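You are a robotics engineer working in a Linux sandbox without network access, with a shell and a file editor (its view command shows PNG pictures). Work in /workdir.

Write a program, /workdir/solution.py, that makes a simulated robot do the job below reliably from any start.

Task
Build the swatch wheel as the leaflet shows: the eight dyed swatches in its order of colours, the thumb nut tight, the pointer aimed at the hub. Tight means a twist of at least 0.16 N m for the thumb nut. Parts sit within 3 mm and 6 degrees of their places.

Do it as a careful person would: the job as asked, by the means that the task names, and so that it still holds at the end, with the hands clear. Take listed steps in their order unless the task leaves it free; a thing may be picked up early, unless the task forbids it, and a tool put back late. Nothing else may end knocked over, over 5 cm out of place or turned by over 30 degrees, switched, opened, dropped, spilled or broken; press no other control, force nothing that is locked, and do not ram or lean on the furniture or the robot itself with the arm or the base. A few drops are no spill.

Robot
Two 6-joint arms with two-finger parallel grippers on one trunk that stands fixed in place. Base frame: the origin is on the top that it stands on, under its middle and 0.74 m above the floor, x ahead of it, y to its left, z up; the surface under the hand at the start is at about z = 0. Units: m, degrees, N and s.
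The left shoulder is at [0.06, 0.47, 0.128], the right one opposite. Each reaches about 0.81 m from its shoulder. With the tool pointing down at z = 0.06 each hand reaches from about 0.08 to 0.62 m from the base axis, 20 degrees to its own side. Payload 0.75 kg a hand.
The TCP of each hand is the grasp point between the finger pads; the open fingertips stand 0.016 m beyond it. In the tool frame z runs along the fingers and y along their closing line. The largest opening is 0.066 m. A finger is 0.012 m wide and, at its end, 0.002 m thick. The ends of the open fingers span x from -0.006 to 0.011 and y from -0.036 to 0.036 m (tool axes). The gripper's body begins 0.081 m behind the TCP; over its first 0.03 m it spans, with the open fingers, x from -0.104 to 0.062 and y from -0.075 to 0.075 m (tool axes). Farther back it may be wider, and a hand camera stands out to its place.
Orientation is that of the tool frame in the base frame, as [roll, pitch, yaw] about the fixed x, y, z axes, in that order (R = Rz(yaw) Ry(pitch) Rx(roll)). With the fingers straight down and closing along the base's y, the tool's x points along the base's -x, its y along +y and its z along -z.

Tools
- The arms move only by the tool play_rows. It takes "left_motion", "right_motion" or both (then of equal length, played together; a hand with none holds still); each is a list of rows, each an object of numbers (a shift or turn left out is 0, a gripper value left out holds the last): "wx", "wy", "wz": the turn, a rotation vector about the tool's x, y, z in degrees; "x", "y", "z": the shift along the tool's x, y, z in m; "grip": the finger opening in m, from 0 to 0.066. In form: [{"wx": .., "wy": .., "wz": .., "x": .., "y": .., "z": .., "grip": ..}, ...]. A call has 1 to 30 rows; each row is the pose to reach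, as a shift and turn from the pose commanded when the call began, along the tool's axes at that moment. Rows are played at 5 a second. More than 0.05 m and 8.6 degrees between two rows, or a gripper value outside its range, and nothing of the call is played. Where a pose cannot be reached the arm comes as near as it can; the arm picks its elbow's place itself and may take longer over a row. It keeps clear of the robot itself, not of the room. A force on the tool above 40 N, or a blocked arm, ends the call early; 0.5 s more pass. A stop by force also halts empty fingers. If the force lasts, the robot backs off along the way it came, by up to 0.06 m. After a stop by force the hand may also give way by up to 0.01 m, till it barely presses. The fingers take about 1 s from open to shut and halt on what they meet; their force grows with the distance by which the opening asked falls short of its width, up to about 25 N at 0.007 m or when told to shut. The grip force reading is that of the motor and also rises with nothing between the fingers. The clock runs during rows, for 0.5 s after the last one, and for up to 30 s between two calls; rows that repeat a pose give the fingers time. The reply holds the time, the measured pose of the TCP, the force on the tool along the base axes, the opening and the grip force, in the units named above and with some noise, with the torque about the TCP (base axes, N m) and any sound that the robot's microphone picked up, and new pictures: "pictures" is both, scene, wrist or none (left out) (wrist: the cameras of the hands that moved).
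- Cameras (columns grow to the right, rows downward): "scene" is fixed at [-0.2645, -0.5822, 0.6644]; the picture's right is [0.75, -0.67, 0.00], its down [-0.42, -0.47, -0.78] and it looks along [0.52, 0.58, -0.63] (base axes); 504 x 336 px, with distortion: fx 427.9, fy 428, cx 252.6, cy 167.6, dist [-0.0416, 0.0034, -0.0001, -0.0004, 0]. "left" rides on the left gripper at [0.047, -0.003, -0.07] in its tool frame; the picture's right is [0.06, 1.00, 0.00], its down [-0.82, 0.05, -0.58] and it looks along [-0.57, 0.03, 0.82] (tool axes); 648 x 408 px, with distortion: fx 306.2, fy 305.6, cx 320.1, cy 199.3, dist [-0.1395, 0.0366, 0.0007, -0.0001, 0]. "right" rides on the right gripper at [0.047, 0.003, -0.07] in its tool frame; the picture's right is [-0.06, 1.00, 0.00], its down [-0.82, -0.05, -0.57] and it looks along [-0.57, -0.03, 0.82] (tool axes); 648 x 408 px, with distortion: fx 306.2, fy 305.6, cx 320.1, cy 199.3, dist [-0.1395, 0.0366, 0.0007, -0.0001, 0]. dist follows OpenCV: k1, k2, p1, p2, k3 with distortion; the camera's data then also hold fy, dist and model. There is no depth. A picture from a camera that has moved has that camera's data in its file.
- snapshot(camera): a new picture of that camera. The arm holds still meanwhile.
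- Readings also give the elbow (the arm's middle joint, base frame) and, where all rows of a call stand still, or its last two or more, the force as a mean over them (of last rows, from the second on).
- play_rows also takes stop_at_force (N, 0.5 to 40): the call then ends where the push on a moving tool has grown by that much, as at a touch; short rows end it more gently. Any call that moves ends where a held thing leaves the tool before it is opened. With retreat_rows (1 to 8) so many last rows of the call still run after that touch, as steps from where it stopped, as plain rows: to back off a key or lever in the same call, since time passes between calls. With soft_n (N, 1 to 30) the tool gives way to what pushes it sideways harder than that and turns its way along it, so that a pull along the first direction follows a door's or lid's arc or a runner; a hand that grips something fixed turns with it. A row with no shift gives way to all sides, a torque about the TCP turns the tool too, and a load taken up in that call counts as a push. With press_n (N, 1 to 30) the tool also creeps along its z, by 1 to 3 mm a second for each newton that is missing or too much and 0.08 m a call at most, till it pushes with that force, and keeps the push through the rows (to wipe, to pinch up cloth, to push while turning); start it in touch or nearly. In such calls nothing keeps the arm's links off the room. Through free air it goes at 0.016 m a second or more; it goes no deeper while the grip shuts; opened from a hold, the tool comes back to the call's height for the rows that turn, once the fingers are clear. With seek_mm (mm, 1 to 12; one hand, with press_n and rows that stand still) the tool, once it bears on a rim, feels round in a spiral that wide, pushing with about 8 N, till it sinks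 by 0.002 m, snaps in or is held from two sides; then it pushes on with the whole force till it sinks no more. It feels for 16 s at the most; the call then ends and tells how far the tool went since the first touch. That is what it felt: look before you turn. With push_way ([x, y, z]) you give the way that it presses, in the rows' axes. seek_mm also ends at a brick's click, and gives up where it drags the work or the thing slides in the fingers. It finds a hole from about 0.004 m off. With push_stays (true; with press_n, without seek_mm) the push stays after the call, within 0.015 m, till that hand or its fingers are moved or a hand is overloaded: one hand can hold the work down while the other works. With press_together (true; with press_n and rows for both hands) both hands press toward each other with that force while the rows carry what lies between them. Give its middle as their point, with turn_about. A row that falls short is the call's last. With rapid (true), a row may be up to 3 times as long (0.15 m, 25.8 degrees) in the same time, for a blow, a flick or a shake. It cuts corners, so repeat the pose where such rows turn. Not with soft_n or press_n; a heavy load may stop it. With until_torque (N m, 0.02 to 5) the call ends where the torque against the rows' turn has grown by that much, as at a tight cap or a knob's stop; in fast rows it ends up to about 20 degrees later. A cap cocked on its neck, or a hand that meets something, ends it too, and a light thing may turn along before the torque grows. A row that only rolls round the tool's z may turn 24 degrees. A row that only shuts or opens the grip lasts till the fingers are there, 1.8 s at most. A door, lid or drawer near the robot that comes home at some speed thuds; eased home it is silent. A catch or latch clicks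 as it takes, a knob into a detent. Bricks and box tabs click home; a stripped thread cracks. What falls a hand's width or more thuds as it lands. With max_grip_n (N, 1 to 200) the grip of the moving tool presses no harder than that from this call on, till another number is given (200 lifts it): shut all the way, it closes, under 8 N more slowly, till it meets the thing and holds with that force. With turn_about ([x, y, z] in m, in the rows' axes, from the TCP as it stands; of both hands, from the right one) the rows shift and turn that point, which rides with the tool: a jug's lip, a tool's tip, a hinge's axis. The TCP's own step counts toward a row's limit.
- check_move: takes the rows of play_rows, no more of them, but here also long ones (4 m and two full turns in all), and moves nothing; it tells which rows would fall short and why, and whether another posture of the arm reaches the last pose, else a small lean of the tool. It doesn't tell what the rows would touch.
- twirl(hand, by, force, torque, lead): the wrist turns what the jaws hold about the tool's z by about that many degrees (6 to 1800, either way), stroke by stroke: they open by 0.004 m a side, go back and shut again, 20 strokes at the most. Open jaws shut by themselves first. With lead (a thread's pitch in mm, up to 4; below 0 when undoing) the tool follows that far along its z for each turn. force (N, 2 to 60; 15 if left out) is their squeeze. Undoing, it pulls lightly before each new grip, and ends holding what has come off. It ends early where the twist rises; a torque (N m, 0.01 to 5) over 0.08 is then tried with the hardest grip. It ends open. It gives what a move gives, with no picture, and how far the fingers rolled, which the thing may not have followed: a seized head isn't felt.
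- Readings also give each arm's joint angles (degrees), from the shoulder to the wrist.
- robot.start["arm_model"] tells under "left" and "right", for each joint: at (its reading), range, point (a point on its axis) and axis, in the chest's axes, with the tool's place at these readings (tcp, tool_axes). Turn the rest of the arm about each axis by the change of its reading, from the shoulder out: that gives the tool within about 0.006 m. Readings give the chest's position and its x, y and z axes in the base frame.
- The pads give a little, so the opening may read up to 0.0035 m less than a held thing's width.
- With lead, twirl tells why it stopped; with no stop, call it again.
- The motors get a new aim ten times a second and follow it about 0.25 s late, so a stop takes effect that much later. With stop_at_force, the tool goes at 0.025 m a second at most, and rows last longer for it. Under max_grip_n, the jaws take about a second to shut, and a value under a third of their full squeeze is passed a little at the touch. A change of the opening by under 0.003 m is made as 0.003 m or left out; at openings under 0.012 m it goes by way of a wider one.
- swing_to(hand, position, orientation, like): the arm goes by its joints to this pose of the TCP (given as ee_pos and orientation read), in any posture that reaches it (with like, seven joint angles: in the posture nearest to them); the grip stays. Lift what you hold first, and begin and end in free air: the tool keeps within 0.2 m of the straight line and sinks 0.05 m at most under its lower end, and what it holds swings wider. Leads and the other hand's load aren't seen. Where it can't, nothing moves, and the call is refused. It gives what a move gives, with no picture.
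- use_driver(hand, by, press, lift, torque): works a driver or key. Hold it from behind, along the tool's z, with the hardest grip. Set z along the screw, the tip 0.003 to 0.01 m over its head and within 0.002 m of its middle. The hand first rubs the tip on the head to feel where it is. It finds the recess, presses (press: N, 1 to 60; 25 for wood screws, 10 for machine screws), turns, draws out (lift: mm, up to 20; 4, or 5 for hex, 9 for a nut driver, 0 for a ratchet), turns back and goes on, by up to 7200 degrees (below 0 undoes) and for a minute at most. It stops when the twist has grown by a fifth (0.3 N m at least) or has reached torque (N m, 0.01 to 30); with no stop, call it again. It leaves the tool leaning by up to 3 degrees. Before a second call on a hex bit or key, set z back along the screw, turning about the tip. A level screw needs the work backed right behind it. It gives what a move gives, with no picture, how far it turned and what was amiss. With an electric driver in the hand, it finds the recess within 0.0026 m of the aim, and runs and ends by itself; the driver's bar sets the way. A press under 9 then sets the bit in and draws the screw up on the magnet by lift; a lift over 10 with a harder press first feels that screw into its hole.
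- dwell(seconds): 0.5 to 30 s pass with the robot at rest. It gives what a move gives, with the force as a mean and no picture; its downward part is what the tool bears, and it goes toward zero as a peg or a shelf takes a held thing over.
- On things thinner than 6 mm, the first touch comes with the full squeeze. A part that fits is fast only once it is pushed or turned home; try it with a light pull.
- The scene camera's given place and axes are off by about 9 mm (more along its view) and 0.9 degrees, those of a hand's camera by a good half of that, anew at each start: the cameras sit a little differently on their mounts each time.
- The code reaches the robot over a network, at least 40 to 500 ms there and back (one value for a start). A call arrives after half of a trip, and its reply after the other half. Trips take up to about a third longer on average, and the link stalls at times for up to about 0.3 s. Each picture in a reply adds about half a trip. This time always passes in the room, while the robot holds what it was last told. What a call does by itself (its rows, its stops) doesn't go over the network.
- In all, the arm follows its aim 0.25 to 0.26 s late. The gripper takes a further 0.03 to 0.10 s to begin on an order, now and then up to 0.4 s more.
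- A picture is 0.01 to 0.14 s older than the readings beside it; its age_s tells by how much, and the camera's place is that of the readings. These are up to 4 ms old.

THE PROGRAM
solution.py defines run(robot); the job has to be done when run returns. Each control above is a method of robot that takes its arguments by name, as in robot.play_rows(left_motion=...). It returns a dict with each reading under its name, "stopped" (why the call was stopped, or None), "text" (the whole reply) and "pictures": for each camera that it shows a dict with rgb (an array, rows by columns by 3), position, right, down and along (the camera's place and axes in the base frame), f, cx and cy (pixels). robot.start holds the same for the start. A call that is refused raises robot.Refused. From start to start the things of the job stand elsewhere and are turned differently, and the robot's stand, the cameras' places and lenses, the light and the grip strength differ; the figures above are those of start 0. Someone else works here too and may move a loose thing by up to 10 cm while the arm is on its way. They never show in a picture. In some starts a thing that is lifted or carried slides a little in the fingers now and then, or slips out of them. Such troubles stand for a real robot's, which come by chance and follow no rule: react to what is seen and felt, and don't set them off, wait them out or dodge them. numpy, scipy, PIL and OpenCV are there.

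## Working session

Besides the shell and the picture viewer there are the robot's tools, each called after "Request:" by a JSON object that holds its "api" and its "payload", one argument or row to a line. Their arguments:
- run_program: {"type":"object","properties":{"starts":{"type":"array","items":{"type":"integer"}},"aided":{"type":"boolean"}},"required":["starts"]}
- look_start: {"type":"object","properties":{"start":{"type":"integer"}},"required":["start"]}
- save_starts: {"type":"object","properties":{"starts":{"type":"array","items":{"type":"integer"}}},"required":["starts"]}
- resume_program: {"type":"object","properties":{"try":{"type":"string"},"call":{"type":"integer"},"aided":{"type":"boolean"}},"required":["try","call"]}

Start 0 reads:
time: 0.0
left_ee_pos: [0.2865, 0.0211, 0.2194]
left_orientation: [178.7, -0.7, 179.6]
left_force: [0.2, 0.5, 0.3]
left_ft_torque: [0.02, -0.02, -0.02]
left_finger_gap: 0.066
left_grip_force: 0.1
left_joint angles: [63.2, 34.2, 0.0, 41.1, 0.1, 106.2, 62.7]
left_elbow: [0.1581, 0.276, 0.3428]
right_ee_pos: [0.3353, -0.2501, 0.267]
right_orientation: [-179.3, -0.9, -179.8]
right_force: [-0.1, -0.5, 0.4]
right_ft_torque: [-0.02, -0.04, -0.01]
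right_finger_gap: 0.066
right_grip_force: 0.1
right_joint angles: [38.6, -0.2, 0.0, 82.8, 0.0, 98.5, 38.4]
right_elbow: [0.106, -0.433, 0.428]
chest position: [0.0001, 0.0002, 0.1279]
chest axes: [[1.0, 0.0004, 0.0], [-0.0004, 1.0, 0.0], [0.0, 0.0, 1.0]]
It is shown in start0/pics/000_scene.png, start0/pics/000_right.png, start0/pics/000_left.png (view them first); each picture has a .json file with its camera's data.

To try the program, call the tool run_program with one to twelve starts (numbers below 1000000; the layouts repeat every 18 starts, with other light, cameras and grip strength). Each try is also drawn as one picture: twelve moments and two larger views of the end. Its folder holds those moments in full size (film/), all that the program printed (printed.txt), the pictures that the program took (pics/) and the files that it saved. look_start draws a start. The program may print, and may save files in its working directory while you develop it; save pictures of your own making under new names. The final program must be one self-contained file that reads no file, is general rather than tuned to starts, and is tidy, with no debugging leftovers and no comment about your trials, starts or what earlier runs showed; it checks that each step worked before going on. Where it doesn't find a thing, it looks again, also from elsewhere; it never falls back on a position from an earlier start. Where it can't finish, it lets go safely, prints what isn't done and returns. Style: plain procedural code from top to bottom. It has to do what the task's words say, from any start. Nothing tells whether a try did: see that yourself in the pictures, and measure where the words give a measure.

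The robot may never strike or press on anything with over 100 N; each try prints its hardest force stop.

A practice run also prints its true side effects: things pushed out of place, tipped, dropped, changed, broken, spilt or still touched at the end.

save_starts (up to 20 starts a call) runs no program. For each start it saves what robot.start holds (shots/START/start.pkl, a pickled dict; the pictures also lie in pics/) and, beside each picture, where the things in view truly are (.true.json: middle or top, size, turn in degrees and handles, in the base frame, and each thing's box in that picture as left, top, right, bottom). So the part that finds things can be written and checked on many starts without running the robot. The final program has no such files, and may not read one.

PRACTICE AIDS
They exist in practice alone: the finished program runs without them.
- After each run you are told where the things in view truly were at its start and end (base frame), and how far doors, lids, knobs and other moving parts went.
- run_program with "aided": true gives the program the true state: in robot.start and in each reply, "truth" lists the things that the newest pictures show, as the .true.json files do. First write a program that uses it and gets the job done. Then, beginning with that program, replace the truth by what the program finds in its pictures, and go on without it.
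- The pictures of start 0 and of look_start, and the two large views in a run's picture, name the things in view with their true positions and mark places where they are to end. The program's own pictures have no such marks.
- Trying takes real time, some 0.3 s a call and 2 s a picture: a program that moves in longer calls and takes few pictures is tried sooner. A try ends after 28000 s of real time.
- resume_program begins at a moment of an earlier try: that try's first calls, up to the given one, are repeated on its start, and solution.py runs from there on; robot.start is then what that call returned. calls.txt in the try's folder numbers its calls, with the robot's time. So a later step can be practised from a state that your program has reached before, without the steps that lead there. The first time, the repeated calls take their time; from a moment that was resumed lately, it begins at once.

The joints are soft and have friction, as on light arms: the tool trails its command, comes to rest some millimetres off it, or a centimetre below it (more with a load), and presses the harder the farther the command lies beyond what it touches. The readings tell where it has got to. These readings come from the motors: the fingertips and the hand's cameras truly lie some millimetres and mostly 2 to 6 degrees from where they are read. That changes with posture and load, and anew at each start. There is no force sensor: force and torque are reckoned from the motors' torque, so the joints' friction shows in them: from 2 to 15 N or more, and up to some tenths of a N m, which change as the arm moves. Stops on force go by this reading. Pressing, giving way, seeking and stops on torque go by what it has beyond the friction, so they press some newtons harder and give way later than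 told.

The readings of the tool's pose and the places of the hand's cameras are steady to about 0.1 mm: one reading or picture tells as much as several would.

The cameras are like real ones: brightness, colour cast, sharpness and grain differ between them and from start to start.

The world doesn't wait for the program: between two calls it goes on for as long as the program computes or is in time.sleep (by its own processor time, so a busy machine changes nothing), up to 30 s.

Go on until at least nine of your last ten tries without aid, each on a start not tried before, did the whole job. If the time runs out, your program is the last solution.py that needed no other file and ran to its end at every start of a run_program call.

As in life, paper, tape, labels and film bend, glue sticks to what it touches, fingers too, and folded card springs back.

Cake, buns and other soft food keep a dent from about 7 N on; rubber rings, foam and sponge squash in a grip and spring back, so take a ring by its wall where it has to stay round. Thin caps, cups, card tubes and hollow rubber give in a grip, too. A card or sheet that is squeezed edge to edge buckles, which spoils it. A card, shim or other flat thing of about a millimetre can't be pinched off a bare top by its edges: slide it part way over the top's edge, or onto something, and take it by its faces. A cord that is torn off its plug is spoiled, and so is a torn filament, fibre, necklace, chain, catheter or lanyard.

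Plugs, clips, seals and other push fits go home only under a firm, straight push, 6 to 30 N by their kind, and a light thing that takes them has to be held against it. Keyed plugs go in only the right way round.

```bash
cd /workdir; ls -laR . | head -50; for f in start0/pics/*.json; do echo $f; cat $f; echo; done; nproc; free -g; python3 -c "import cv2,scipy,numpy;print(cv2.__version__,scipy.__version__,numpy.__version__)"
```

```text
.:
total 16
drwxr-xr-x  4 agent agent 4096 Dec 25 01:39 .
drwxr-xr-x 22 root  root  4096 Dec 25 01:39 ..
drwxr-xr-x  2 agent agent 4096 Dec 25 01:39 pics
drwxr-xr-x  3 agent agent 4096 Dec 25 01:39 start0

./pics:
total 8
drwxr-xr-x 2 agent agent 4096 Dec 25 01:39 .
drwxr-xr-x 4 agent agent 4096 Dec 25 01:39 ..

./start0:
total 12
drwxr-xr-x 3 agent agent 4096 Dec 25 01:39 .
drwxr-xr-x 4 agent agent 4096 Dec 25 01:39 ..
drwxr-xr-x 2 agent agent 4096 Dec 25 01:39 pics

./start0/pics:
total 1004
drwxr-xr-x 2 agent agent   4096 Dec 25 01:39 .
drwxr-xr-x 3 agent agent   4096 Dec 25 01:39 ..
-rw-r--r-- 1 agent agent    275 Jan  1  1970 000_left.json
-rw-r--r-- 1 agent agent 348333 Jan  1  1970 000_left.png
-rw-r--r-- 1 agent agent    278 Jan  1  1970 000_right.json
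-rw-r--r-- 1 agent agent 346099 Jan  1  1970 000_right.png
-rw-r--r-- 1 agent agent    278 Jan  1  1970 000_scene.json
-rw-r--r-- 1 agent agent 303276 Jan  1  1970 000_scene.png
start0/pics/000_left.json
{"position": [0.24, 0.0172, 0.2899], "right": [-0.0527, 0.9984, 0.0217], "down": [0.8235, 0.0312, 0.5664], "along": [0.5648, 0.0477, -0.8239], "f": 306.2, "cx": 320.1, "cy": 199.3, "fy": 305.6, "dist": [-0.1395, 0.0366, 0.0007, -0.0001, 0], "model": "radial", "age_s": 0.042}
start0/pics/000_right.json
{"position": [0.2887, -0.247, 0.3375], "right": [0.0555, 0.9983, -0.0141], "down": [0.8255, -0.038, 0.5631], "along": [0.5617, -0.0429, -0.8262], "f": 306.2, "cx": 320.1, "cy": 199.3, "fy": 305.6, "dist": [-0.1395, 0.0366, 0.0007, -0.0001, 0], "model": "radial", "age_s": 0.047}
start0/pics/000_scene.json
{"position": [-0.2645, -0.5822, 0.6644], "right": [0.7454, -0.6666, 0.0], "down": [-0.421, -0.4707, -0.7754], "along": [0.5169, 0.578, -0.6315], "f": 427.9, "cx": 252.6, "cy": 167.6, "fy": 428.0, "dist": [-0.0416, 0.0034, -0.0001, -0.0004, 0], "model": "radial", "age_s": 0.041}
2
               total        used        free      shared  buff/cache   available
Mem:               3           0           3           0           0           3
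Swap:              0           0           0
4.12.0 1.16.1 2.3.5
```

View /workdir/start0/pics/000_scene.png

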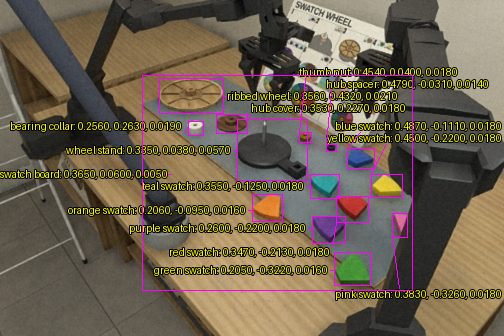

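View /workdir/start0/pics/000_right.png

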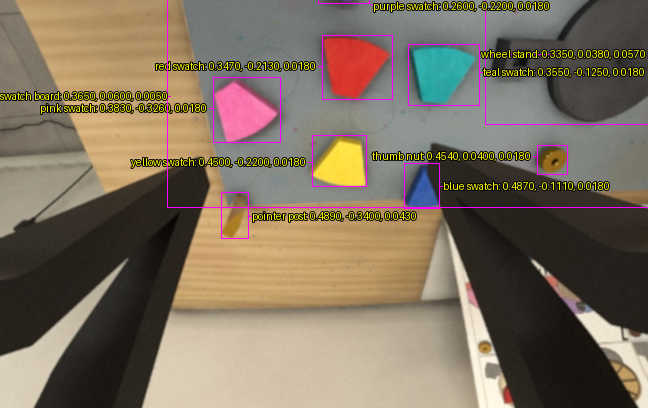

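View /workdir/start0/pics/000_left.png

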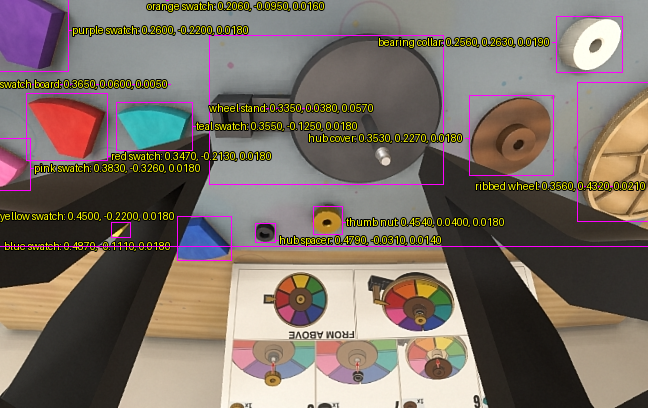

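Request:
{"api": "save_starts", "payload": {
  "starts": [0,1,2,3,4,5,6,7,8,9,10,11,12,13,14,15,16,17]
}}

```text
shots/0: start.pkl, pics/000_scene.true.json, pics/000_right.true.json, pics/000_left.true.json
shots/1: start.pkl, pics/000_scene.true.json, pics/000_right.true.json, pics/000_left.true.json
shots/2: start.pkl, pics/000_scene.true.json, pics/000_right.true.json, pics/000_left.true.json
shots/3: start.pkl, pics/000_scene.true.json, pics/000_right.true.json, pics/000_left.true.json
shots/4: start.pkl, pics/000_scene.true.json, pics/000_right.true.json, pics/000_left.true.json
shots/5: start.pkl, pics/000_scene.true.json, pics/000_right.true.json, pics/000_left.true.json
shots/6: start.pkl, pics/000_scene.true.json, pics/000_right.true.json, pics/000_left.true.json
shots/7: start.pkl, pics/000_scene.true.json, pics/000_right.true.json, pics/000_left.true.json
shots/8: start.pkl, pics/000_scene.true.json, pics/000_right.true.json, pics/000_left.true.json
shots/9: start.pkl, pics/000_scene.true.json, pics/000_right.true.json, pics/000_left.true.json
shots/10: start.pkl, pics/000_scene.true.json, pics/000_right.true.json, pics/000_left.true.json
shots/11: start.pkl, pics/000_scene.true.json, pics/000_right.true.json, pics/000_left.true.json
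shots/12: start.pkl, pics/000_scene.true.json, pics/000_right.true.json, pics/000_left.true.json
shots/13: start.pkl, pics/000_scene.true.json, pics/000_right.true.json, pics/000_left.true.json
shots/14: start.pkl, pics/000_scene.true.json, pics/000_right.true.json, pics/000_left.true.json
shots/15: start.pkl, pics/000_scene.true.json, pics/000_right.true.json, pics/000_left.true.json
shots/16: start.pkl, pics/000_scene.true.json, pics/000_right.true.json, pics/000_left.true.json
shots/17: start.pkl, pics/000_scene.true.json, pics/000_right.true.json, pics/000_left.true.json
```

Request:
{"api": "look_start", "payload": {
  "start": 1
}}

```text
time: 0.0
left_ee_pos: [0.3952, 0.4699, 0.249]
left_orientation: [179.9, -1.2, 179.8]
left_force: [-0.1, -0.1, -0.5]
left_ft_torque: [-0.04, -0.01, -0.02]
left_finger_gap: 0.066
left_grip_force: 0.0
left_joint angles: [0.1, -3.7, 0.0, 90.4, -0.1, 94.6, -0.1]
left_elbow: [0.1, 0.4701, 0.431]
right_ee_pos: [0.3503, -0.4513, 0.2569]
right_orientation: [-179.9, -1.0, 180.0]
right_force: [0.5, 0.1, 0.0]
right_ft_torque: [-0.02, 0.0, 0.02]
right_finger_gap: 0.066
right_grip_force: 0.0
right_joint angles: [3.7, -12.1, 0.0, 97.8, 0.0, 95.4, 3.6]
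right_elbow: [0.055, -0.47, 0.434]
chest position: [-0.0001, 0.0001, 0.1282]
chest axes: [[1.0, 0.0, 0.0], [0.0, 1.0, 0.0], [0.0, 0.0, 1.0]]
pictures: runs/002_start1/pics/000_scene.png, runs/002_start1/pics/000_right.png, runs/002_start1/pics/000_left.png
```

```bash
cd /workdir; ls shots/0 shots/0/pics; python3 - <<'E'
import pickle,json
s=pickle.load(open('shots/0/start.pkl','rb'))
for k,v in s.items():
    if k=='pictures':
        for c,p in v.items(): print(c,{a:(b if a!='rgb' else b.shape) for a,b in p.items()})
    else: print(k,v)
for t in json.load(open('shots/0/pics/000_scene.true.json')): print(t)
E
cat shots/0/pics/000_right.true.json | head -50
```

```text
shots/0:
pics
start.pkl

shots/0/pics:
000_left.json
000_left.png
000_left.true.json
000_right.json
000_right.png
000_right.true.json
000_scene.json
000_scene.png
000_scene.true.json
stopped None
text time: 0.0
left_ee_pos: [0.2865, 0.0211, 0.2194]
left_orientation: [178.7, -0.7, 179.6]
left_force: [0.2, 0.5, 0.3]
left_ft_torque: [0.02, -0.02, -0.02]
left_finger_gap: 0.066
left_grip_force: 0.1
left_joint angles: [63.2, 34.2, 0.0, 41.1, 0.1, 106.2, 62.7]
left_elbow: [0.1581, 0.276, 0.3428]
right_ee_pos: [0.3353, -0.2501, 0.267]
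right_orientation: [-179.3, -0.9, -179.8]
right_force: [-0.1, -0.5, 0.4]
right_ft_torque: [-0.02, -0.04, -0.01]
right_finger_gap: 0.066
right_grip_force: 0.1
right_joint angles: [38.6, -0.2, 0.0, 82.8, 0.0, 98.5, 38.4]
right_elbow: [0.106, -0.433, 0.428]
chest position: [0.0001, 0.0002, 0.1279]
chest axes: [[1.0, 0.0004, 0.0], [-0.0004, 1.0, 0.0], [0.0, 0.0, 1.0]]
time 0.0
left_ee_pos [0.2865, 0.0211, 0.2194]
left_orientation [178.7, -0.7, 179.6]
left_force [0.2, 0.5, 0.3]
left_ft_torque [0.02, -0.02, -0.02]
left_finger_gap 0.066
left_grip_force 0.1
left_joint angles [63.2, 34.2, 0.0, 41.1, 0.1, 106.2, 62.7]
left_elbow [0.1581, 0.276, 0.3428]
right_ee_pos [0.3353, -0.2501, 0.267]
right_orientation [-179.3, -0.9, -179.8]
right_force [-0.1, -0.5, 0.4]
right_ft_torque [-0.02, -0.04, -0.01]
right_finger_gap 0.066
right_grip_force 0.1
right_joint angles [38.6, -0.2, 0.0, 82.8, 0.0, 98.5, 38.4]
right_elbow [0.106, -0.433, 0.428]
chest position [0.0001, 0.0002, 0.1279]
chest axes [[1.0, 0.0004, 0.0], [-0.0004, 1.0, 0.0], [0.0, 0.0, 1.0]]
scene {'position': array([-0.2645, -0.5822,  0.6644]), 'right': array([ 0.7454, -0.6666,  0.    ]), 'down': array([-0.421 , -0.4707, -0.7754]), 'along': array([ 0.5169,  0.578 , -0.6315]), 'f': 427.9, 'cx': 252.6, 'cy': 167.6, 'fy': 428.0, 'dist': array([-0.0416,  0.0034, -0.0001, -0.0004,  0.    ]), 'model': 'radial', 'age_s': 0.041, 'rgb': (336, 504, 3)}
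right {'position': array([ 0.2887, -0.247 ,  0.3375]), 'right': array([ 0.0555,  0.9983, -0.0141]), 'down': array([ 0.8255, -0.038 ,  0.5631]), 'along': array([ 0.5617, -0.0429, -0.8262]), 'f': 306.2, 'cx': 320.1, 'cy': 199.3, 'fy': 305.6, 'dist': array([-1.395e-01,  3.660e-02,  7.000e-04, -1.000e-04,  0.000e+00]), 'model': 'radial', 'age_s': 0.047, 'rgb': (408, 648, 3)}
left {'position': array([0.24  , 0.0172, 0.2899]), 'right': array([-0.0527,  0.9984,  0.0217]), 'down': array([0.8235, 0.0312, 0.5664]), 'along': array([ 0.5648,  0.0477, -0.8239]), 'f': 306.2, 'cx': 320.1, 'cy': 199.3, 'fy': 305.6, 'dist': array([-1.395e-01,  3.660e-02,  7.000e-04, -1.000e-04,  0.000e+00]), 'model': 'radial', 'age_s': 0.042, 'rgb': (408, 648, 3)}
arm_model {'left': {'at': [63.21, 34.16, 0.0, 41.11, 0.08, 106.18, 62.73], 'range': [[-175.0, 175.0], [-104.0, 70.0], [0.0, 0.0], [2.0, 178.0], [-175.0, 175.0], [-105.0, 126.0], [-175.0, 175.0]], 'point': [[0.06, 0.47, -0.048], [0.06, 0.47, 0.0], [0.06, 0.47, 0.0], [0.1581, 0.2756, 0.2148], [0.2453, 0.103, 0.2657], [0.2889, 0.0166, 0.2911], [0.2876, 0.0189, 0.1864]], 'axis': [[0.0, 0.0, -1.0], [0.8927, 0.4507, 0.0], [0.0, 0.0, 0.0], [0.8927, 0.4507, 0.0], [-0.4359, 0.8633, -0.2542], [0.8928, 0.4504, -0.0014], [0.0126, -0.0219, 0.9997]], 'slides': [False, False, False, False, False, False, False], 'tcp': [0.2865, 0.021, 0.0914], 'tool_axes': [[-0.9999, 0.0078, 0.012], [0.0081, 0.9997, 0.0218], [-0.0118, 0.0219, -0.9997]]}, 'right': {'at': [38.61, -0.17, 0.0, 82.8, 0.04, 98.55, 38.38], 'range': [[-175.0, 175.0], [-104.0, 70.0], [0.0, 0.0], [2.0, 178.0], [-175.0, 175.0], [-105.0, 126.0], [-175.0, 175.0]], 'point': [[0.06, -0.47, -0.048], [0.06, -0.47, 0.0], [0.06, -0.47, 0.0], [0.1058, -0.4334, 0.3002], [0.2608, -0.3096, 0.3259], [0.3383, -0.2478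, 0.3387], [0.3366, -0.249, 0.234]], 'axis': [[0.0, 0.0, 1.0], [-0.624, 0.7815, 0.0], [0.0, 0.0, 0.0], [-0.624, 0.7815, 0.0], [0.775, 0.6188, 0.1284], [-0.624, 0.7814, 0.0008], [-0.0165, -0.0122, -0.9998]], 'slides': [False, False, False, False, False, False, False], 'tcp': [0.3351, -0.2502, 0.139], 'tool_axes': [[-0.9999, -0.0032, 0.0157], [-0.0034, 0.9999, -0.0121], [-0.0157, -0.0122, -0.9998]]}}
time_s
things
{"time_s": 0.0, "things": [{"name": "wheel stand", "centre": [0.335, 0.038, 0.057], "size": [0.204, 0.14, 0.097], "yaw": -90.0, "tilt": 0, "foot_top_z": [0.009, 0.106], "box": [485, -16, 651, 124]}, {"name": "bearing collar", "centre": [0.256, 0.263, 0.019], "size": [0.04, 0.04, 0.02], "yaw": 47.0, "tilt": 0, "foot_top_z": [0.009, 0.029]}, {"name": "ribbed wheel", "centre": [0.356, 0.432, 0.021], "size": [0.196, 0.196, 0.025], "yaw": -107.0, "tilt": 0, "foot_top_z": [0.009, 0.034]}, {"name": "red swatch", "centre": [0.347, -0.213, 0.018], "size": [0.055, 0.065, 0.018], "yaw": 167.0, "tilt": 0, "foot_top_z": [0.009, 0.027], "box": [322, 35, 392, 99]}, {"name": "orange swatch", "centre": [0.206, -0.095, 0.016], "size": [0.055, 0.065, 0.018], "yaw": -160.0, "tilt": 14, "foot_top_z": [-0.002, 0.034]}, {"name": "yellow swatch", "centre": [0.45, -0.22, 0.018], "size": [0.055, 0.065, 0.018], "yaw": -15.0, "tilt": 0, "foot_top_z": [0.009, 0.027], "box": [312, 135, 366, 186]}, {"name": "green swatch", "centre": [0.205, -0.322, 0.016], "size": [0.055, 0.065, 0.018], "yaw": -25.0, "tilt": 14, "foot_top_z": [-0.002, 0.034]}, {"name": "teal swatch", "centre": [0.355, -0.125, 0.018], "size": [0.055, 0.065, 0.018], "yaw": 175.0, "tilt": 0, "foot_top_z": [0.009, 0.027], "box": [408, 44, 479, 105]}, {"name": "blue swatch", "centre": [0.487, -0.111, 0.018], "size": [0.055, 0.065,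 0.018], "yaw": 7.0, "tilt": 0, "foot_top_z": [0.009, 0.027], "box": [404, 163, 439, 208]}, {"name": "purple swatch", "centre": [0.26, -0.22, 0.018], "size": [0.055, 0.065, 0.018], "yaw": 165.0, "tilt": 0, "foot_top_z": [0.009, 0.027], "box": [318, -24, 369, 3]}, {"name": "pink swatch", "centre": [0.383, -0.326, 0.018], "size": [0.055, 0.065, 0.018], "yaw": 26.0, "tilt": 0, "foot_top_z": [0.009, 0.027], "box": [213, 77, 280, 142]}, {"name": "hub cover", "centre": [0.353, 0.227, 0.018], "size": [0.086, 0.086, 0.018], "yaw": -76.0, "tilt": 0, "foot_top_z": [0.009, 0.027]}, {"name": "hub spacer", "centre": [0.479, -0.031, 0.014], "size": [0.022, 0.022, 0.01], "yaw": -114.0, "tilt": 0, "foot_top_z": [0.009, 0.019]}, {"name": "pointer post", "centre": [0.489, -0.34, 0.043], "size": [0.043, 0.014, 0.067], "yaw": -38.0, "tilt": 0, "foot_top_z": [0.009, 0.076], "box": [221, 192, 248, 238]}, {"name": "thumb nut", "centre": [0.454, 0.04, 0.018], "size": [0.032, 0.032, 0.017], "yaw": 5.0, "tilt": 0, "foot_top_z": [0.009, 0.026], "box": [537, 145, 567, 174]}, {"name": "swatch board", "centre": [0.365, 0.06, 0.005], "size": [0.86, 0.3, 0.009], "yaw": -90.0, "tilt": 0, "foot_top_z": [0.0, 0.009], "box": [167, -18, 652, 207]}]}
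```

View /workdir/runs/002_start1/pics/000_scene.png

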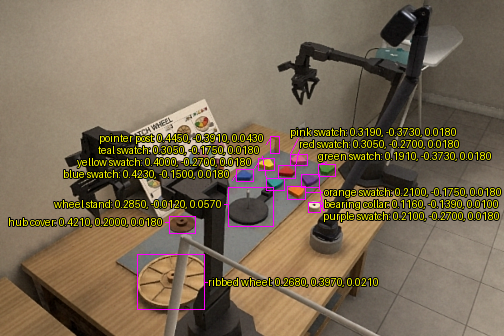

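```bash
cd /workdir; mkdir -p tmp; python3 - <<'E'
import pickle,json,numpy as np,cv2
ims=[]
for i in range(18):
    s=pickle.load(open(f'shots/{i}/start.pkl','rb'))
    im=s['pictures']['scene']['rgb'][:,:,::-1].copy()
    cv2.putText(im,str(i),(5,25),0,1,(0,0,255),2)
    ims.append(im)
    print(i,s['pictures']['scene']['position'],im.shape,s['left_ee_pos'],s['right_ee_pos'], s['chest position'], s['pictures']['left']['f'],s['pictures']['left']['rgb'].shape)
    T=json.load(open(f'shots/{i}/pics/000_scene.true.json'))['things']
    for t in T: print('    ',t['name'],t['centre'],t['size'] if t['name'] in('wheel stand','swatch board','ribbed wheel','pointer post') else '',t['yaw'],t['tilt'], {k:v for k,v in t.items() if k not in('name','centre','size','yaw','tilt','foot_top_z','box')})
for k in range(2):
    cv2.imwrite(f'tmp/all{k}.png',np.vstack([np.hstack(ims[k*9+r*3:k*9+r*3+3]) for r in range(3)]))
E
```

```text
0 [-0.2645 -0.5822  0.6644] (336, 504, 3) [0.2865, 0.0211, 0.2194] [0.3353, -0.2501, 0.267] [0.0001, 0.0002, 0.1279] 306.2 (408, 648, 3)
     wheel stand [0.335, 0.038, 0.057] [0.204, 0.14, 0.097] -90.0 0 {}
     bearing collar [0.256, 0.263, 0.019]  47.0 0 {}
     ribbed wheel [0.356, 0.432, 0.021] [0.196, 0.196, 0.025] -107.0 0 {}
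     red swatch [0.347, -0.213, 0.018]  167.0 0 {}
     orange swatch [0.206, -0.095, 0.016]  -160.0 14 {}
     yellow swatch [0.45, -0.22, 0.018]  -15.0 0 {}
     green swatch [0.205, -0.322, 0.016]  -25.0 14 {}
     teal swatch [0.355, -0.125, 0.018]  175.0 0 {}
     blue swatch [0.487, -0.111, 0.018]  7.0 0 {}
     purple swatch [0.26, -0.22, 0.018]  165.0 0 {}
     pink swatch [0.383, -0.326, 0.018]  26.0 0 {}
     hub cover [0.353, 0.227, 0.018]  -76.0 0 {}
     hub spacer [0.479, -0.031, 0.014]  -114.0 0 {}
     pointer post [0.489, -0.34, 0.043] [0.043, 0.014, 0.067] -38.0 0 {}
     thumb nut [0.454, 0.04, 0.018]  5.0 0 {}
     swatch board [0.365, 0.06, 0.005] [0.86, 0.3, 0.009] -90.0 0 {}
1 [-0.3971  0.9543  0.8932] (336, 504, 3) [0.3952, 0.4699, 0.249] [0.3503, -0.4513, 0.2569] [-0.0001, 0.0001, 0.1282] 306.2 (408, 648, 3)
     wheel stand [0.285, -0.012, 0.057] [0.204, 0.14, 0.097] -90.0 0 {}
     bearing collar [0.116, -0.139, 0.01]  -57.0 0 {}
     ribbed wheel [0.268, 0.397, 0.021] [0.196, 0.196, 0.025] 28.0 0 {}
     red swatch [0.305, -0.27, 0.018]  0.0 0 {}
     orange swatch [0.21, -0.175, 0.018]  -170.0 0 {}
     yellow swatch [0.4, -0.27, 0.018]  -15.0 0 {}
     green swatch [0.191, -0.373, 0.018]  -73.0 0 {}
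     teal swatch [0.305, -0.175, 0.018]  175.0 0 {}
     blue swatch [0.423, -0.15, 0.018]  12.0 0 {}
     purple swatch [0.21, -0.27, 0.018]  165.0 0 {}
     pink swatch [0.319, -0.373, 0.018]  -117.0 0 {}
     hub cover [0.421, 0.2, 0.018]  11.0 0 {}
     pointer post [0.445, -0.391, 0.043] [0.043, 0.014, 0.067] 178.0 0 {}
     thumb nut [0.444, -0.055, 0.018]  77.0 0 {}
2 [-0.2857 -0.4537  1.255 ] (336, 504, 3) [0.2871, 0.0201, 0.2211] [0.3286, -0.326, 0.3143] [-0.0001, 0.0, 0.128] 306.2 (408, 648, 3)
     wheel stand [0.311, 0.042, 0.057] [0.204, 0.14, 0.097] -98.0 0 {}
     bearing collar [0.175, 0.272, 0.01]  123.0 0 {}
     ribbed wheel [0.34, 0.412, 0.021] [0.196, 0.196, 0.025] 95.0 0 {}
     red swatch [0.355, -0.22, 0.018]  0.0 0 {}
     orange swatch [0.26, -0.125, 0.018]  -170.0 0 {}
     yellow swatch [0.517, -0.247, 0.018]  73.0 15 {}
     green swatch [0.21, -0.359, 0.017]  129.0 13 {}
     teal swatch [0.355, -0.125, 0.018]  175.0 0 {}
     blue swatch [0.45, -0.125, 0.018]  -5.0 0 {}
     purple swatch [0.238, -0.258, 0.018]  -26.0 0 {}
     pink swatch [0.326, -0.308, 0.018]  84.0 0 {}
     hub cover [0.46, 0.21, 0.018]  -90.0 0 {}
     hub spacer [0.43, -0.031, 0.014]  69.0 0 {}
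     pointer post [0.402, -0.357, 0.043] [0.043, 0.014, 0.067] 94.0 0 {}
     thumb nut [0.452, 0.037, 0.018]  87.0 0 {}
     swatch board [0.365, 0.06, 0.005] [0.86, 0.3, 0.009] -90.0 0 {}
3 [-0.1715  0.7263  1.3054] (336, 504, 3) [0.2836, 0.0547, 0.2661] [0.3061, -0.2852, 0.3246] [-0.0001, 0.0, 0.1281] 306.2 (408, 648, 3)
     wheel stand [0.335, 0.038, 0.057] [0.204, 0.14, 0.097] -90.0 0 {}
     bearing collar [0.205, 0.107, 0.016]  77.0 20 {}
     ribbed wheel [0.333, 0.411, 0.021] [0.196, 0.196, 0.025] 115.0 0 {}
     red swatch [0.355, -0.22, 0.018]  0.0 0 {}
     orange swatch [0.217, -0.094, 0.018]  16.0 0 {}
     yellow swatch [0.514, -0.234, 0.018]  -75.0 0 {}
     green swatch [0.26, -0.315, 0.018]  10.0 0 {}
     teal swatch [0.355, -0.125, 0.018]  175.0 0 {}
     blue swatch [0.479, -0.086, 0.018]  -52.0 0 {}
     purple swatch [0.224, -0.21, 0.018]  82.0 0 {}
     pink swatch [0.365, -0.334, 0.018]  146.0 0 {}
     hub cover [0.46, 0.21, 0.018]  -90.0 0 {}
     hub spacer [0.44, 0.105, 0.014]  36.0 0 {}
     pointer post [0.511, -0.407, 0.007] [0.043, 0.014, 0.067] -169.0 90 {}
     thumb nut [0.465, 0.036, 0.018]  -114.0 0 {}
     swatch board [0.365, 0.06, 0.005] [0.86, 0.3, 0.009] -90.0 0 {}
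4 [-0.4562  1.0707  1.4403] (336, 504, 3) [0.346, 0.0644, 0.2199] [0.322, -0.2668, 0.2914] [0.0001, -0.0, 0.1282] 306.2 (408, 648, 3)
     wheel stand [0.335, 0.038, 0.057] [0.204, 0.14, 0.097] -90.0 0 {}
     bearing collar [0.208, 0.102, 0.017]  -103.0 24 {}
     ribbed wheel [0.343, 0.448, 0.021] [0.196, 0.196, 0.025] 28.0 0 {}
     red swatch [0.355, -0.22, 0.018]  0.0 0 {}
     orange swatch [0.246, -0.119, 0.018]  23.0 0 {}
     yellow swatch [0.45, -0.22, 0.018]  -15.0 0 {}
     green swatch [0.199, -0.348, 0.015]  -78.0 13 {}
     teal swatch [0.338, -0.11, 0.018]  89.0 0 {}
     blue swatch [0.472, -0.093, 0.018]  145.0 0 {}
     purple swatch [0.225, -0.218, 0.018]  120.0 0 {}
     pink swatch [0.388, -0.376, 0.016]  160.0 22 {}
     hub cover [0.46, 0.21, 0.018]  -90.0 0 {}
     hub spacer [0.474, 0.119, 0.014]  6.0 0 {}
     pointer post [0.415, -0.295, 0.043] [0.043, 0.014, 0.067] 115.0 0 {}
     thumb nut [0.456, 0.033, 0.018]  94.0 0 {}
     swatch board [0.365, 0.06, 0.005] [0.86, 0.3, 0.009] -90.0 0 {}
5 [-0.1768  0.7026  1.246 ] (336, 504, 3) [0.3495, 0.0471, 0.2205] [0.3303, -0.257, 0.2797] [0.0001, -0.0, 0.1282] 306.2 (408, 648, 3)
     wheel stand [0.31, 0.058, 0.057] [0.204, 0.14, 0.097] -95.0 0 {}
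     bearing collar [0.228, 0.214, 0.019]  -137.0 0 {}
     ribbed wheel [0.314, 0.385, 0.021] [0.196, 0.196, 0.025] 104.0 0 {}
     red swatch [0.355, -0.22, 0.018]  0.0 0 {}
     orange swatch [0.243, -0.124, 0.018]  112.0 0 {}
     yellow swatch [0.484, -0.248, 0.018]  100.0 0 {}
     green swatch [0.196, -0.331, 0.014]  35.0 11 {}
     teal swatch [0.355, -0.125, 0.018]  175.0 0 {}
     blue swatch [0.466, -0.11, 0.018]  45.0 0 {}
     purple swatch [0.203, -0.231, 0.015]  54.0 15 {}
     pink swatch [0.372, -0.329, 0.018]  -149.0 0 {}
     hub cover [0.46, 0.21, 0.018]  -90.0 0 {}
     hub spacer [0.424, 0.06, 0.014]  -140.0 0 {}
     pointer post [0.487, -0.352, 0.043] [0.043, 0.014, 0.067] -88.0 0 {}
     thumb nut [0.463, -0.019, 0.018]  163.0 0 {}
     swatch board [0.365, 0.06, 0.005] [0.86, 0.3, 0.009] -90.0 0 {}
6 [-0.2776  0.7479  1.213 ] (336, 504, 3) [0.3943, 0.4689, 0.202] [0.2894, -0.3019, 0.3179] [0.0, 0.0001, 0.128] 306.2 (408, 648, 3)
     wheel stand [0.276, 0.091, 0.057] [0.204, 0.14, 0.097] 88.0 0 {}
     bearing collar [0.138, 0.08, 0.01]  -100.0 0 {}
     ribbed wheel [0.291, 0.377, 0.021] [0.196, 0.196, 0.025] 129.0 0 {}
     red swatch [0.291, -0.32, 0.018]  -7.0 0 {}
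     orange swatch [0.176, -0.167, 0.018]  123.0 0 {}
     yellow swatch [0.434, -0.297, 0.018]  66.0 0 {}
     green swatch [0.197, -0.404, 0.018]  95.0 0 {}
     teal swatch [0.305, -0.175, 0.018]  175.0 0 {}
     blue swatch [0.415, -0.163, 0.018]  -127.0 0 {}
     purple swatch [0.176, -0.273, 0.018]  14.0 0 {}
     pink swatch [0.316, -0.416, 0.018]  120.0 0 {}
     hub cover [0.41, 0.16, 0.018]  -90.0 0 {}
     hub spacer [0.406, -0.092, 0.014]  -126.0 0 {}
     pointer post [0.371, -0.449, 0.007] [0.043, 0.014, 0.067] -27.0 90 {}
     thumb nut [0.41, -0.009, 0.018]  51.0 0 {}
     swatch board [0.315, 0.01, 0.005] [0.86, 0.3, 0.009] -90.0 0 {}
7 [-0.7102  1.1563  1.1038] (336, 504, 3) [0.3494, 0.0422, 0.22] [0.3303, -0.2553, 0.2618] [-0.0, -0.0001, 0.128] 306.2 (408, 648, 3)
     wheel stand [0.328, 0.047, 0.057] [0.204, 0.14, 0.097] -91.0 0 {}
     bearing collar [0.231, 0.191, 0.019]  -58.0 0 {}
     ribbed wheel [0.379, 0.446, 0.021] [0.196, 0.196, 0.025] -131.0 0 {}
     red swatch [0.344, -0.211, 0.018]  -1.0 0 {}
     orange swatch [0.25, -0.115, 0.018]  -171.0 0 {}
     yellow swatch [0.437, -0.238, 0.018]  -105.0 0 {}
     green swatch [0.265, -0.31, 0.018]  25.0 0 {}
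     teal swatch [0.345, -0.116, 0.018]  174.0 0 {}
     blue swatch [0.44, -0.118, 0.018]  -6.0 0 {}
     purple swatch [0.248, -0.21, 0.018]  164.0 0 {}
     pink swatch [0.37, -0.37, 0.016]  58.0 15 {}
     hub cover [0.456, 0.217, 0.018]  -91.0 0 {}
     hub spacer [0.501, -0.049, 0.014]  -131.0 0 {}
     pointer post [0.537, -0.304, 0.007] [0.043, 0.014, 0.067] 81.0 90 {}
     thumb nut [0.429, 0.002, 0.018]  175.0 0 {}
     swatch board [0.358, 0.068, 0.005] [0.86, 0.3, 0.009] -91.0 0 {}
8 [-0.1333 -0.4039  0.8754] (336, 504, 3) [0.3509, 0.034, 0.2197] [0.3803, -0.3423, 0.2453] [0.0001, -0.0001, 0.1281] 306.2 (408, 648, 3)
     wheel stand [0.335, 0.038, 0.057] [0.204, 0.14, 0.097] -90.0 0 {}
     bearing collar [0.161, 0.242, 0.01]  -48.0 0 {}
     ribbed wheel [0.32, 0.44, 0.021] [0.196, 0.196, 0.025] -78.0 0 {}
     red swatch [0.355, -0.22, 0.018]  0.0 0 {}
     orange swatch [0.197, -0.11, 0.014]  -76.0 15 {}
     yellow swatch [0.45, -0.22, 0.018]  -15.0 0 {}
     green swatch [0.26, -0.315, 0.018]  10.0 0 {}
     teal swatch [0.381, -0.129, 0.018]  113.0 0 {}
     blue swatch [0.481, -0.1, 0.018]  143.0 0 {}
     purple swatch [0.26, -0.22, 0.018]  165.0 0 {}
     pink swatch [0.372, -0.32, 0.018]  73.0 0 {}
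     hub cover [0.432, 0.234, 0.018]  -50.0 0 {}
     hub spacer [0.437, 0.093, 0.014]  19.0 0 {}
     pointer post [0.481, -0.318, 0.043] [0.043, 0.014, 0.067] 158.0 0 {}
     thumb nut [0.49, -0.011, 0.018]  152.0 0 {}
     swatch board [0.365, 0.06, 0.005] [0.86, 0.3, 0.009] -90.0 0 {}
9 [-0.3078 -0.5952  1.1645] (336, 504, 3) [0.3461, 0.0677, 0.2199] [0.3334, -0.3323, 0.3188] [0.0001, -0.0, 0.1279] 306.2 (408, 648, 3)
     wheel stand [0.335, 0.038, 0.057] [0.204, 0.14, 0.097] -90.0 0 {}
     bearing collar [0.195, 0.089, 0.01]  -111.0 0 {}
     ribbed wheel [0.321, 0.407, 0.021] [0.196, 0.196, 0.025] 45.0 0 {}
     red swatch [0.355, -0.22, 0.018]  0.0 0 {}
     orange swatch [0.26, -0.125, 0.018]  -170.0 0 {}
     yellow swatch [0.523, -0.26, 0.016]  156.0 15 {}
     green swatch [0.248, -0.332, 0.018]  64.0 0 {}
     teal swatch [0.355, -0.125, 0.018]  175.0 0 {}
     blue swatch [0.45, -0.125, 0.018]  -5.0 0 {}
     purple swatch [0.216, -0.219, 0.018]  -67.0 0 {}
     pink swatch [0.355, -0.315, 0.018]  5.0 0 {}
     hub cover [0.46, 0.21, 0.018]  -90.0 0 {}
     hub spacer [0.498, 0.08, 0.014]  26.0 0 {}
     pointer post [0.473, -0.365, 0.043] [0.043, 0.014, 0.067] 37.0 0 {}
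     thumb nut [0.454, 0.026, 0.018]  77.0 0 {}
     swatch board [0.365, 0.06, 0.005] [0.86, 0.3, 0.009] -90.0 0 {}
10 [-0.1568  0.5447  0.9941] (336, 504, 3) [0.3946, 0.469, 0.202] [0.2882, -0.3038, 0.3414] [-0.0003, -0.0, 0.128] 306.2 (408, 648, 3)
     wheel stand [0.285, -0.012, 0.057] [0.204, 0.14, 0.097] -90.0 0 {}
     bearing collar [0.152, -0.037, 0.015]  136.0 18 {}
     ribbed wheel [0.272, 0.361, 0.021] [0.196, 0.196, 0.025] -66.0 0 {}
     red swatch [0.318, -0.28, 0.018]  171.0 0 {}
     orange swatch [0.184, -0.183, 0.018]  -22.0 0 {}
     yellow swatch [0.4, -0.27, 0.018]  -15.0 0 {}
     green swatch [0.226, -0.317, 0.018]  38.0 0 {}
     teal swatch [0.305, -0.175, 0.018]  175.0 0 {}
     blue swatch [0.4, -0.175, 0.018]  -5.0 0 {}
     purple swatch [0.125, -0.315, 0.009]  81.0 0 {}
     pink swatch [0.327, -0.399, 0.018]  74.0 0 {}
     hub cover [0.41, 0.16, 0.018]  -90.0 0 {}
     hub spacer [0.41, 0.084, 0.014]  -35.0 0 {}
     pointer post [0.501, -0.387, 0.007] [0.043, 0.014, 0.067] -55.0 90 {}
     thumb nut [0.451, -0.08, 0.018]  157.0 0 {}
11 [-0.2031 -0.4964  0.7956] (336, 504, 3) [0.3467, 0.0641, 0.2199] [0.3112, -0.2794, 0.2711] [-0.0001, -0.0001, 0.1282] 306.2 (408, 648, 3)
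     wheel stand [0.335, 0.038, 0.057] [0.204, 0.14, 0.097] -90.0 0 {}
     bearing collar [0.208, 0.034, 0.017]  -111.0 23 {}
     ribbed wheel [0.332, 0.384, 0.021] [0.196, 0.196, 0.025] -81.0 0 {}
     red swatch [0.355, -0.22, 0.018]  0.0 0 {}
     orange swatch [0.216, -0.106, 0.018]  89.0 0 {}
     yellow swatch [0.487, -0.18, 0.018]  9.0 0 {}
     green swatch [0.22, -0.333, 0.018]  37.0 0 {}
     teal swatch [0.376, -0.119, 0.018]  -110.0 0 {}
     blue swatch [0.48, -0.071, 0.018]  122.0 0 {}
     purple swatch [0.213, -0.183, 0.018]  -175.0 21 {}
     pink swatch [0.362, -0.362, 0.018]  155.0 0 {}
     hub cover [0.46, 0.21, 0.018]  -90.0 0 {}
     hub spacer [0.367, 0.195, 0.014]  -153.0 0 {}
     pointer post [0.538, -0.312, 0.034] [0.043, 0.014, 0.067] -174.0 0 {}
     thumb nut [0.48, 0.01, 0.018]  -90.0 0 {}
     swatch board [0.365, 0.06, 0.005] [0.86, 0.3, 0.009] -90.0 0 {}
12 [0.0958 0.2113 1.118 ] (336, 504, 3) [0.3492, 0.0486, 0.2196] [0.2874, -0.2059, 0.291] [-0.0, 0.0, 0.1281] 306.2 (408, 648, 3)
     wheel stand [0.335, 0.038, 0.057] [0.204, 0.14, 0.097] -90.0 0 {}
     bearing collar [0.171, 0.264, 0.01]  -56.0 0 {}
     ribbed wheel [0.381, 0.406, 0.021] [0.196, 0.196, 0.025] -69.0 0 {}
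     red swatch [0.353, -0.208, 0.018]  -1.0 0 {}
     orange swatch [0.26, -0.125, 0.018]  -170.0 0 {}
     yellow swatch [0.47, -0.22, 0.018]  169.0 0 {}
     green swatch [0.205, -0.357, 0.016]  36.0 14 {}
     teal swatch [0.355, -0.125, 0.018]  175.0 0 {}
     blue swatch [0.45, -0.125, 0.018]  -5.0 0 {}
     purple swatch [0.22, -0.236, 0.018]  40.0 0 {}
     pink swatch [0.324, -0.335, 0.018]  139.0 0 {}
     hub cover [0.429, 0.203, 0.018]  95.0 0 {}
     hub spacer [0.496, 0.082, 0.014]  15.0 0 {}
     pointer post [0.408, -0.283, 0.043] [0.043, 0.014, 0.067] 179.0 0 {}
     thumb nut [0.48, 0.01, 0.018]  -90.0 0 {}
     swatch board [0.365, 0.06, 0.005] [0.86, 0.3, 0.009] -90.0 0 {}
13 [-0.1255 -0.5628  1.2358] (336, 504, 3) [0.2855, 0.0424, 0.2662] [0.3158, -0.274, 0.2687] [0.0001, -0.0001, 0.1279] 306.2 (408, 648, 3)
     wheel stand [0.335, 0.038, 0.057] [0.204, 0.14, 0.097] -90.0 0 {}
     bearing collar [0.2, 0.027, 0.015]  152.0 16 {}
     ribbed wheel [0.381, 0.426, 0.021] [0.196, 0.196, 0.025] -62.0 0 {}
     red swatch [0.355, -0.22, 0.018]  0.0 0 {}
     orange swatch [0.215, -0.08, 0.018]  86.0 0 {}
     yellow swatch [0.45, -0.22, 0.018]  -15.0 0 {}
     green swatch [0.2, -0.307, 0.015]  78.0 13 {}
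     teal swatch [0.355, -0.125, 0.018]  175.0 0 {}
     blue swatch [0.45, -0.125, 0.018]  -5.0 0 {}
     purple swatch [0.26, -0.22, 0.018]  165.0 0 {}
     pink swatch [0.355, -0.315, 0.018]  5.0 0 {}
     hub cover [0.46, 0.21, 0.018]  -90.0 0 {}
     hub spacer [0.357, 0.229, 0.014]  101.0 0 {}
     pointer post [0.485, -0.292, 0.043] [0.043, 0.014, 0.067] -46.0 0 {}
     thumb nut [0.5, -0.04, 0.018]  86.0 0 {}
     swatch board [0.365, 0.06, 0.005] [0.86, 0.3, 0.009] -90.0 0 {}
14 [-0.2228 -0.5338  1.2285] (336, 504, 3) [0.2871, 0.0148, 0.2199] [0.3124, -0.2784, 0.2833] [0.0001, 0.0001, 0.1281] 306.2 (408, 648, 3)
     wheel stand [0.335, 0.038, 0.057] [0.204, 0.14, 0.097] -90.0 0 {}
     bearing collar [0.207, 0.096, 0.016]  -163.0 22 {}
     ribbed wheel [0.345, 0.36, 0.021] [0.196, 0.196, 0.025] -90.0 0 {}
     red swatch [0.355, -0.22, 0.018]  0.0 0 {}
     orange swatch [0.102, -0.051, 0.009]  -22.0 0 {}
     yellow swatch [0.467, -0.255, 0.018]  -16.0 0 {}
     green swatch [0.227, -0.301, 0.018]  7.0 0 {}
     teal swatch [0.355, -0.125, 0.018]  175.0 0 {}
     blue swatch [0.45, -0.125, 0.018]  -5.0 0 {}
     purple swatch [0.214, -0.213, 0.018]  -171.0 22 {}
     pink swatch [0.36, -0.36, 0.018]  -33.0 0 {}
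     hub spacer [0.491, 0.063, 0.014]  108.0 0 {}
     pointer post [0.447, -0.326, 0.043] [0.043, 0.014, 0.067] -6.0 0 {}
     thumb nut [0.489, -0.034, 0.018]  -4.0 0 {}
     swatch board [0.365, 0.06, 0.005] [0.86, 0.3, 0.009] -90.0 0 {}
     swatch leaflet [0.63, 0.083, 0.133]  -91.0 0 {}
15 [-0.0814  0.6854  0.838 ] (336, 504, 3) [0.3953, 0.4709, 0.2485] [0.3649, -0.3143, 0.2542] [-0.0002, -0.0001, 0.1279] 306.2 (408, 648, 3)
     wheel stand [0.335, -0.012, 0.057] [0.204, 0.14, 0.097] -90.0 0 {}
     ribbed wheel [0.312, 0.399, 0.021] [0.196, 0.196, 0.025] 90.0 0 {}
     red swatch [0.355, -0.27, 0.018]  0.0 0 {}
     orange swatch [0.199, -0.093, 0.015]  -81.0 12 {}
     yellow swatch [0.45, -0.27, 0.018]  -15.0 0 {}
     green swatch [0.225, -0.359, 0.018]  110.0 0 {}
     teal swatch [0.355, -0.175, 0.018]  175.0 0 {}
     blue swatch [0.45, -0.175, 0.018]  -5.0 0 {}
     purple swatch [0.26, -0.27, 0.018]  165.0 0 {}
     pink swatch [0.355, -0.365, 0.018]  5.0 0 {}
     hub cover [0.46, 0.16, 0.018]  -90.0 0 {}
     hub spacer [0.452, 0.058, 0.014]  117.0 0 {}
     pointer post [0.454, -0.468, 0.022] [0.043, 0.014, 0.067] -118.0 90 {}
     thumb nut [0.442, -0.018, 0.018]  110.0 0 {}
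     swatch board [0.365, 0.01, 0.005] [0.86, 0.3, 0.009] -90.0 0 {}
16 [-0.4624  0.694   1.0117] (336, 504, 3) [0.3506, 0.0356, 0.2194] [0.3772, -0.322, 0.2549] [-0.0001, 0.0002, 0.128] 306.2 (408, 648, 3)
     wheel stand [0.335, 0.038, 0.057] [0.204, 0.14, 0.097] -90.0 0 {}
     bearing collar [0.128, 0.218, 0.01]  36.0 0 {}
     ribbed wheel [0.345, 0.36, 0.021] [0.196, 0.196, 0.025] -90.0 0 {}
     red swatch [0.355, -0.22, 0.018]  0.0 0 {}
     orange swatch [0.203, -0.086, 0.015]  -11.0 14 {}
     yellow swatch [0.485, -0.267, 0.018]  -44.0 0 {}
     green swatch [0.226, -0.333, 0.018]  -6.0 0 {}
     teal swatch [0.369, -0.128, 0.018]  106.0 0 {}
     blue swatch [0.45, -0.125, 0.018]  -5.0 0 {}
     purple swatch [0.26, -0.22, 0.018]  165.0 0 {}
     pink swatch [0.38, -0.31, 0.018]  14.0 0 {}
     hub cover [0.46, 0.21, 0.018]  -90.0 0 {}
     hub spacer [0.446, 0.0, 0.014]  -74.0 0 {}
     pointer post [0.41, -0.397, 0.022] [0.043, 0.014, 0.067] -22.0 90 {}
     thumb nut [0.502, -0.049, 0.018]  131.0 0 {}
     swatch board [0.365, 0.06, 0.005] [0.86, 0.3, 0.009] -90.0 0 {}
17 [-0.2614 -0.4231  0.8106] (336, 504, 3) [0.2808, 0.0663, 0.2683] [0.3649, -0.3224, 0.2504] [-0.0, 0.0001, 0.1279] 306.2 (408, 648, 3)
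     wheel stand [0.332, 0.051, 0.057] [0.204, 0.14, 0.097] -89.0 0 {}
     bearing collar [0.204, 0.128, 0.017]  -113.0 23 {}
     ribbed wheel [0.357, 0.407, 0.021] [0.196, 0.196, 0.025] -66.0 0 {}
     red swatch [0.384, -0.202, 0.018]  -68.0 0 {}
     orange swatch [0.259, -0.113, 0.018]  -169.0 0 {}
     yellow swatch [0.494, -0.246, 0.018]  -108.0 0 {}
     green swatch [0.202, -0.3, 0.015]  176.0 13 {}
     teal swatch [0.354, -0.112, 0.018]  176.0 0 {}
     blue swatch [0.455, -0.066, 0.018]  91.0 0 {}
     purple swatch [0.26, -0.208, 0.018]  166.0 0 {}
     pink swatch [0.385, -0.306, 0.018]  47.0 0 {}
     hub cover [0.456, 0.224, 0.018]  -89.0 0 {}
     hub spacer [0.467, 0.075, 0.014]  91.0 0 {}
     pointer post [0.473, -0.327, 0.043] [0.043, 0.014, 0.067] 107.0 0 {}
     thumb nut [0.456, 0.003, 0.018]  24.0 0 {}
     swatch board [0.362, 0.073, 0.005] [0.86, 0.3, 0.009] -89.0 0 {}
```

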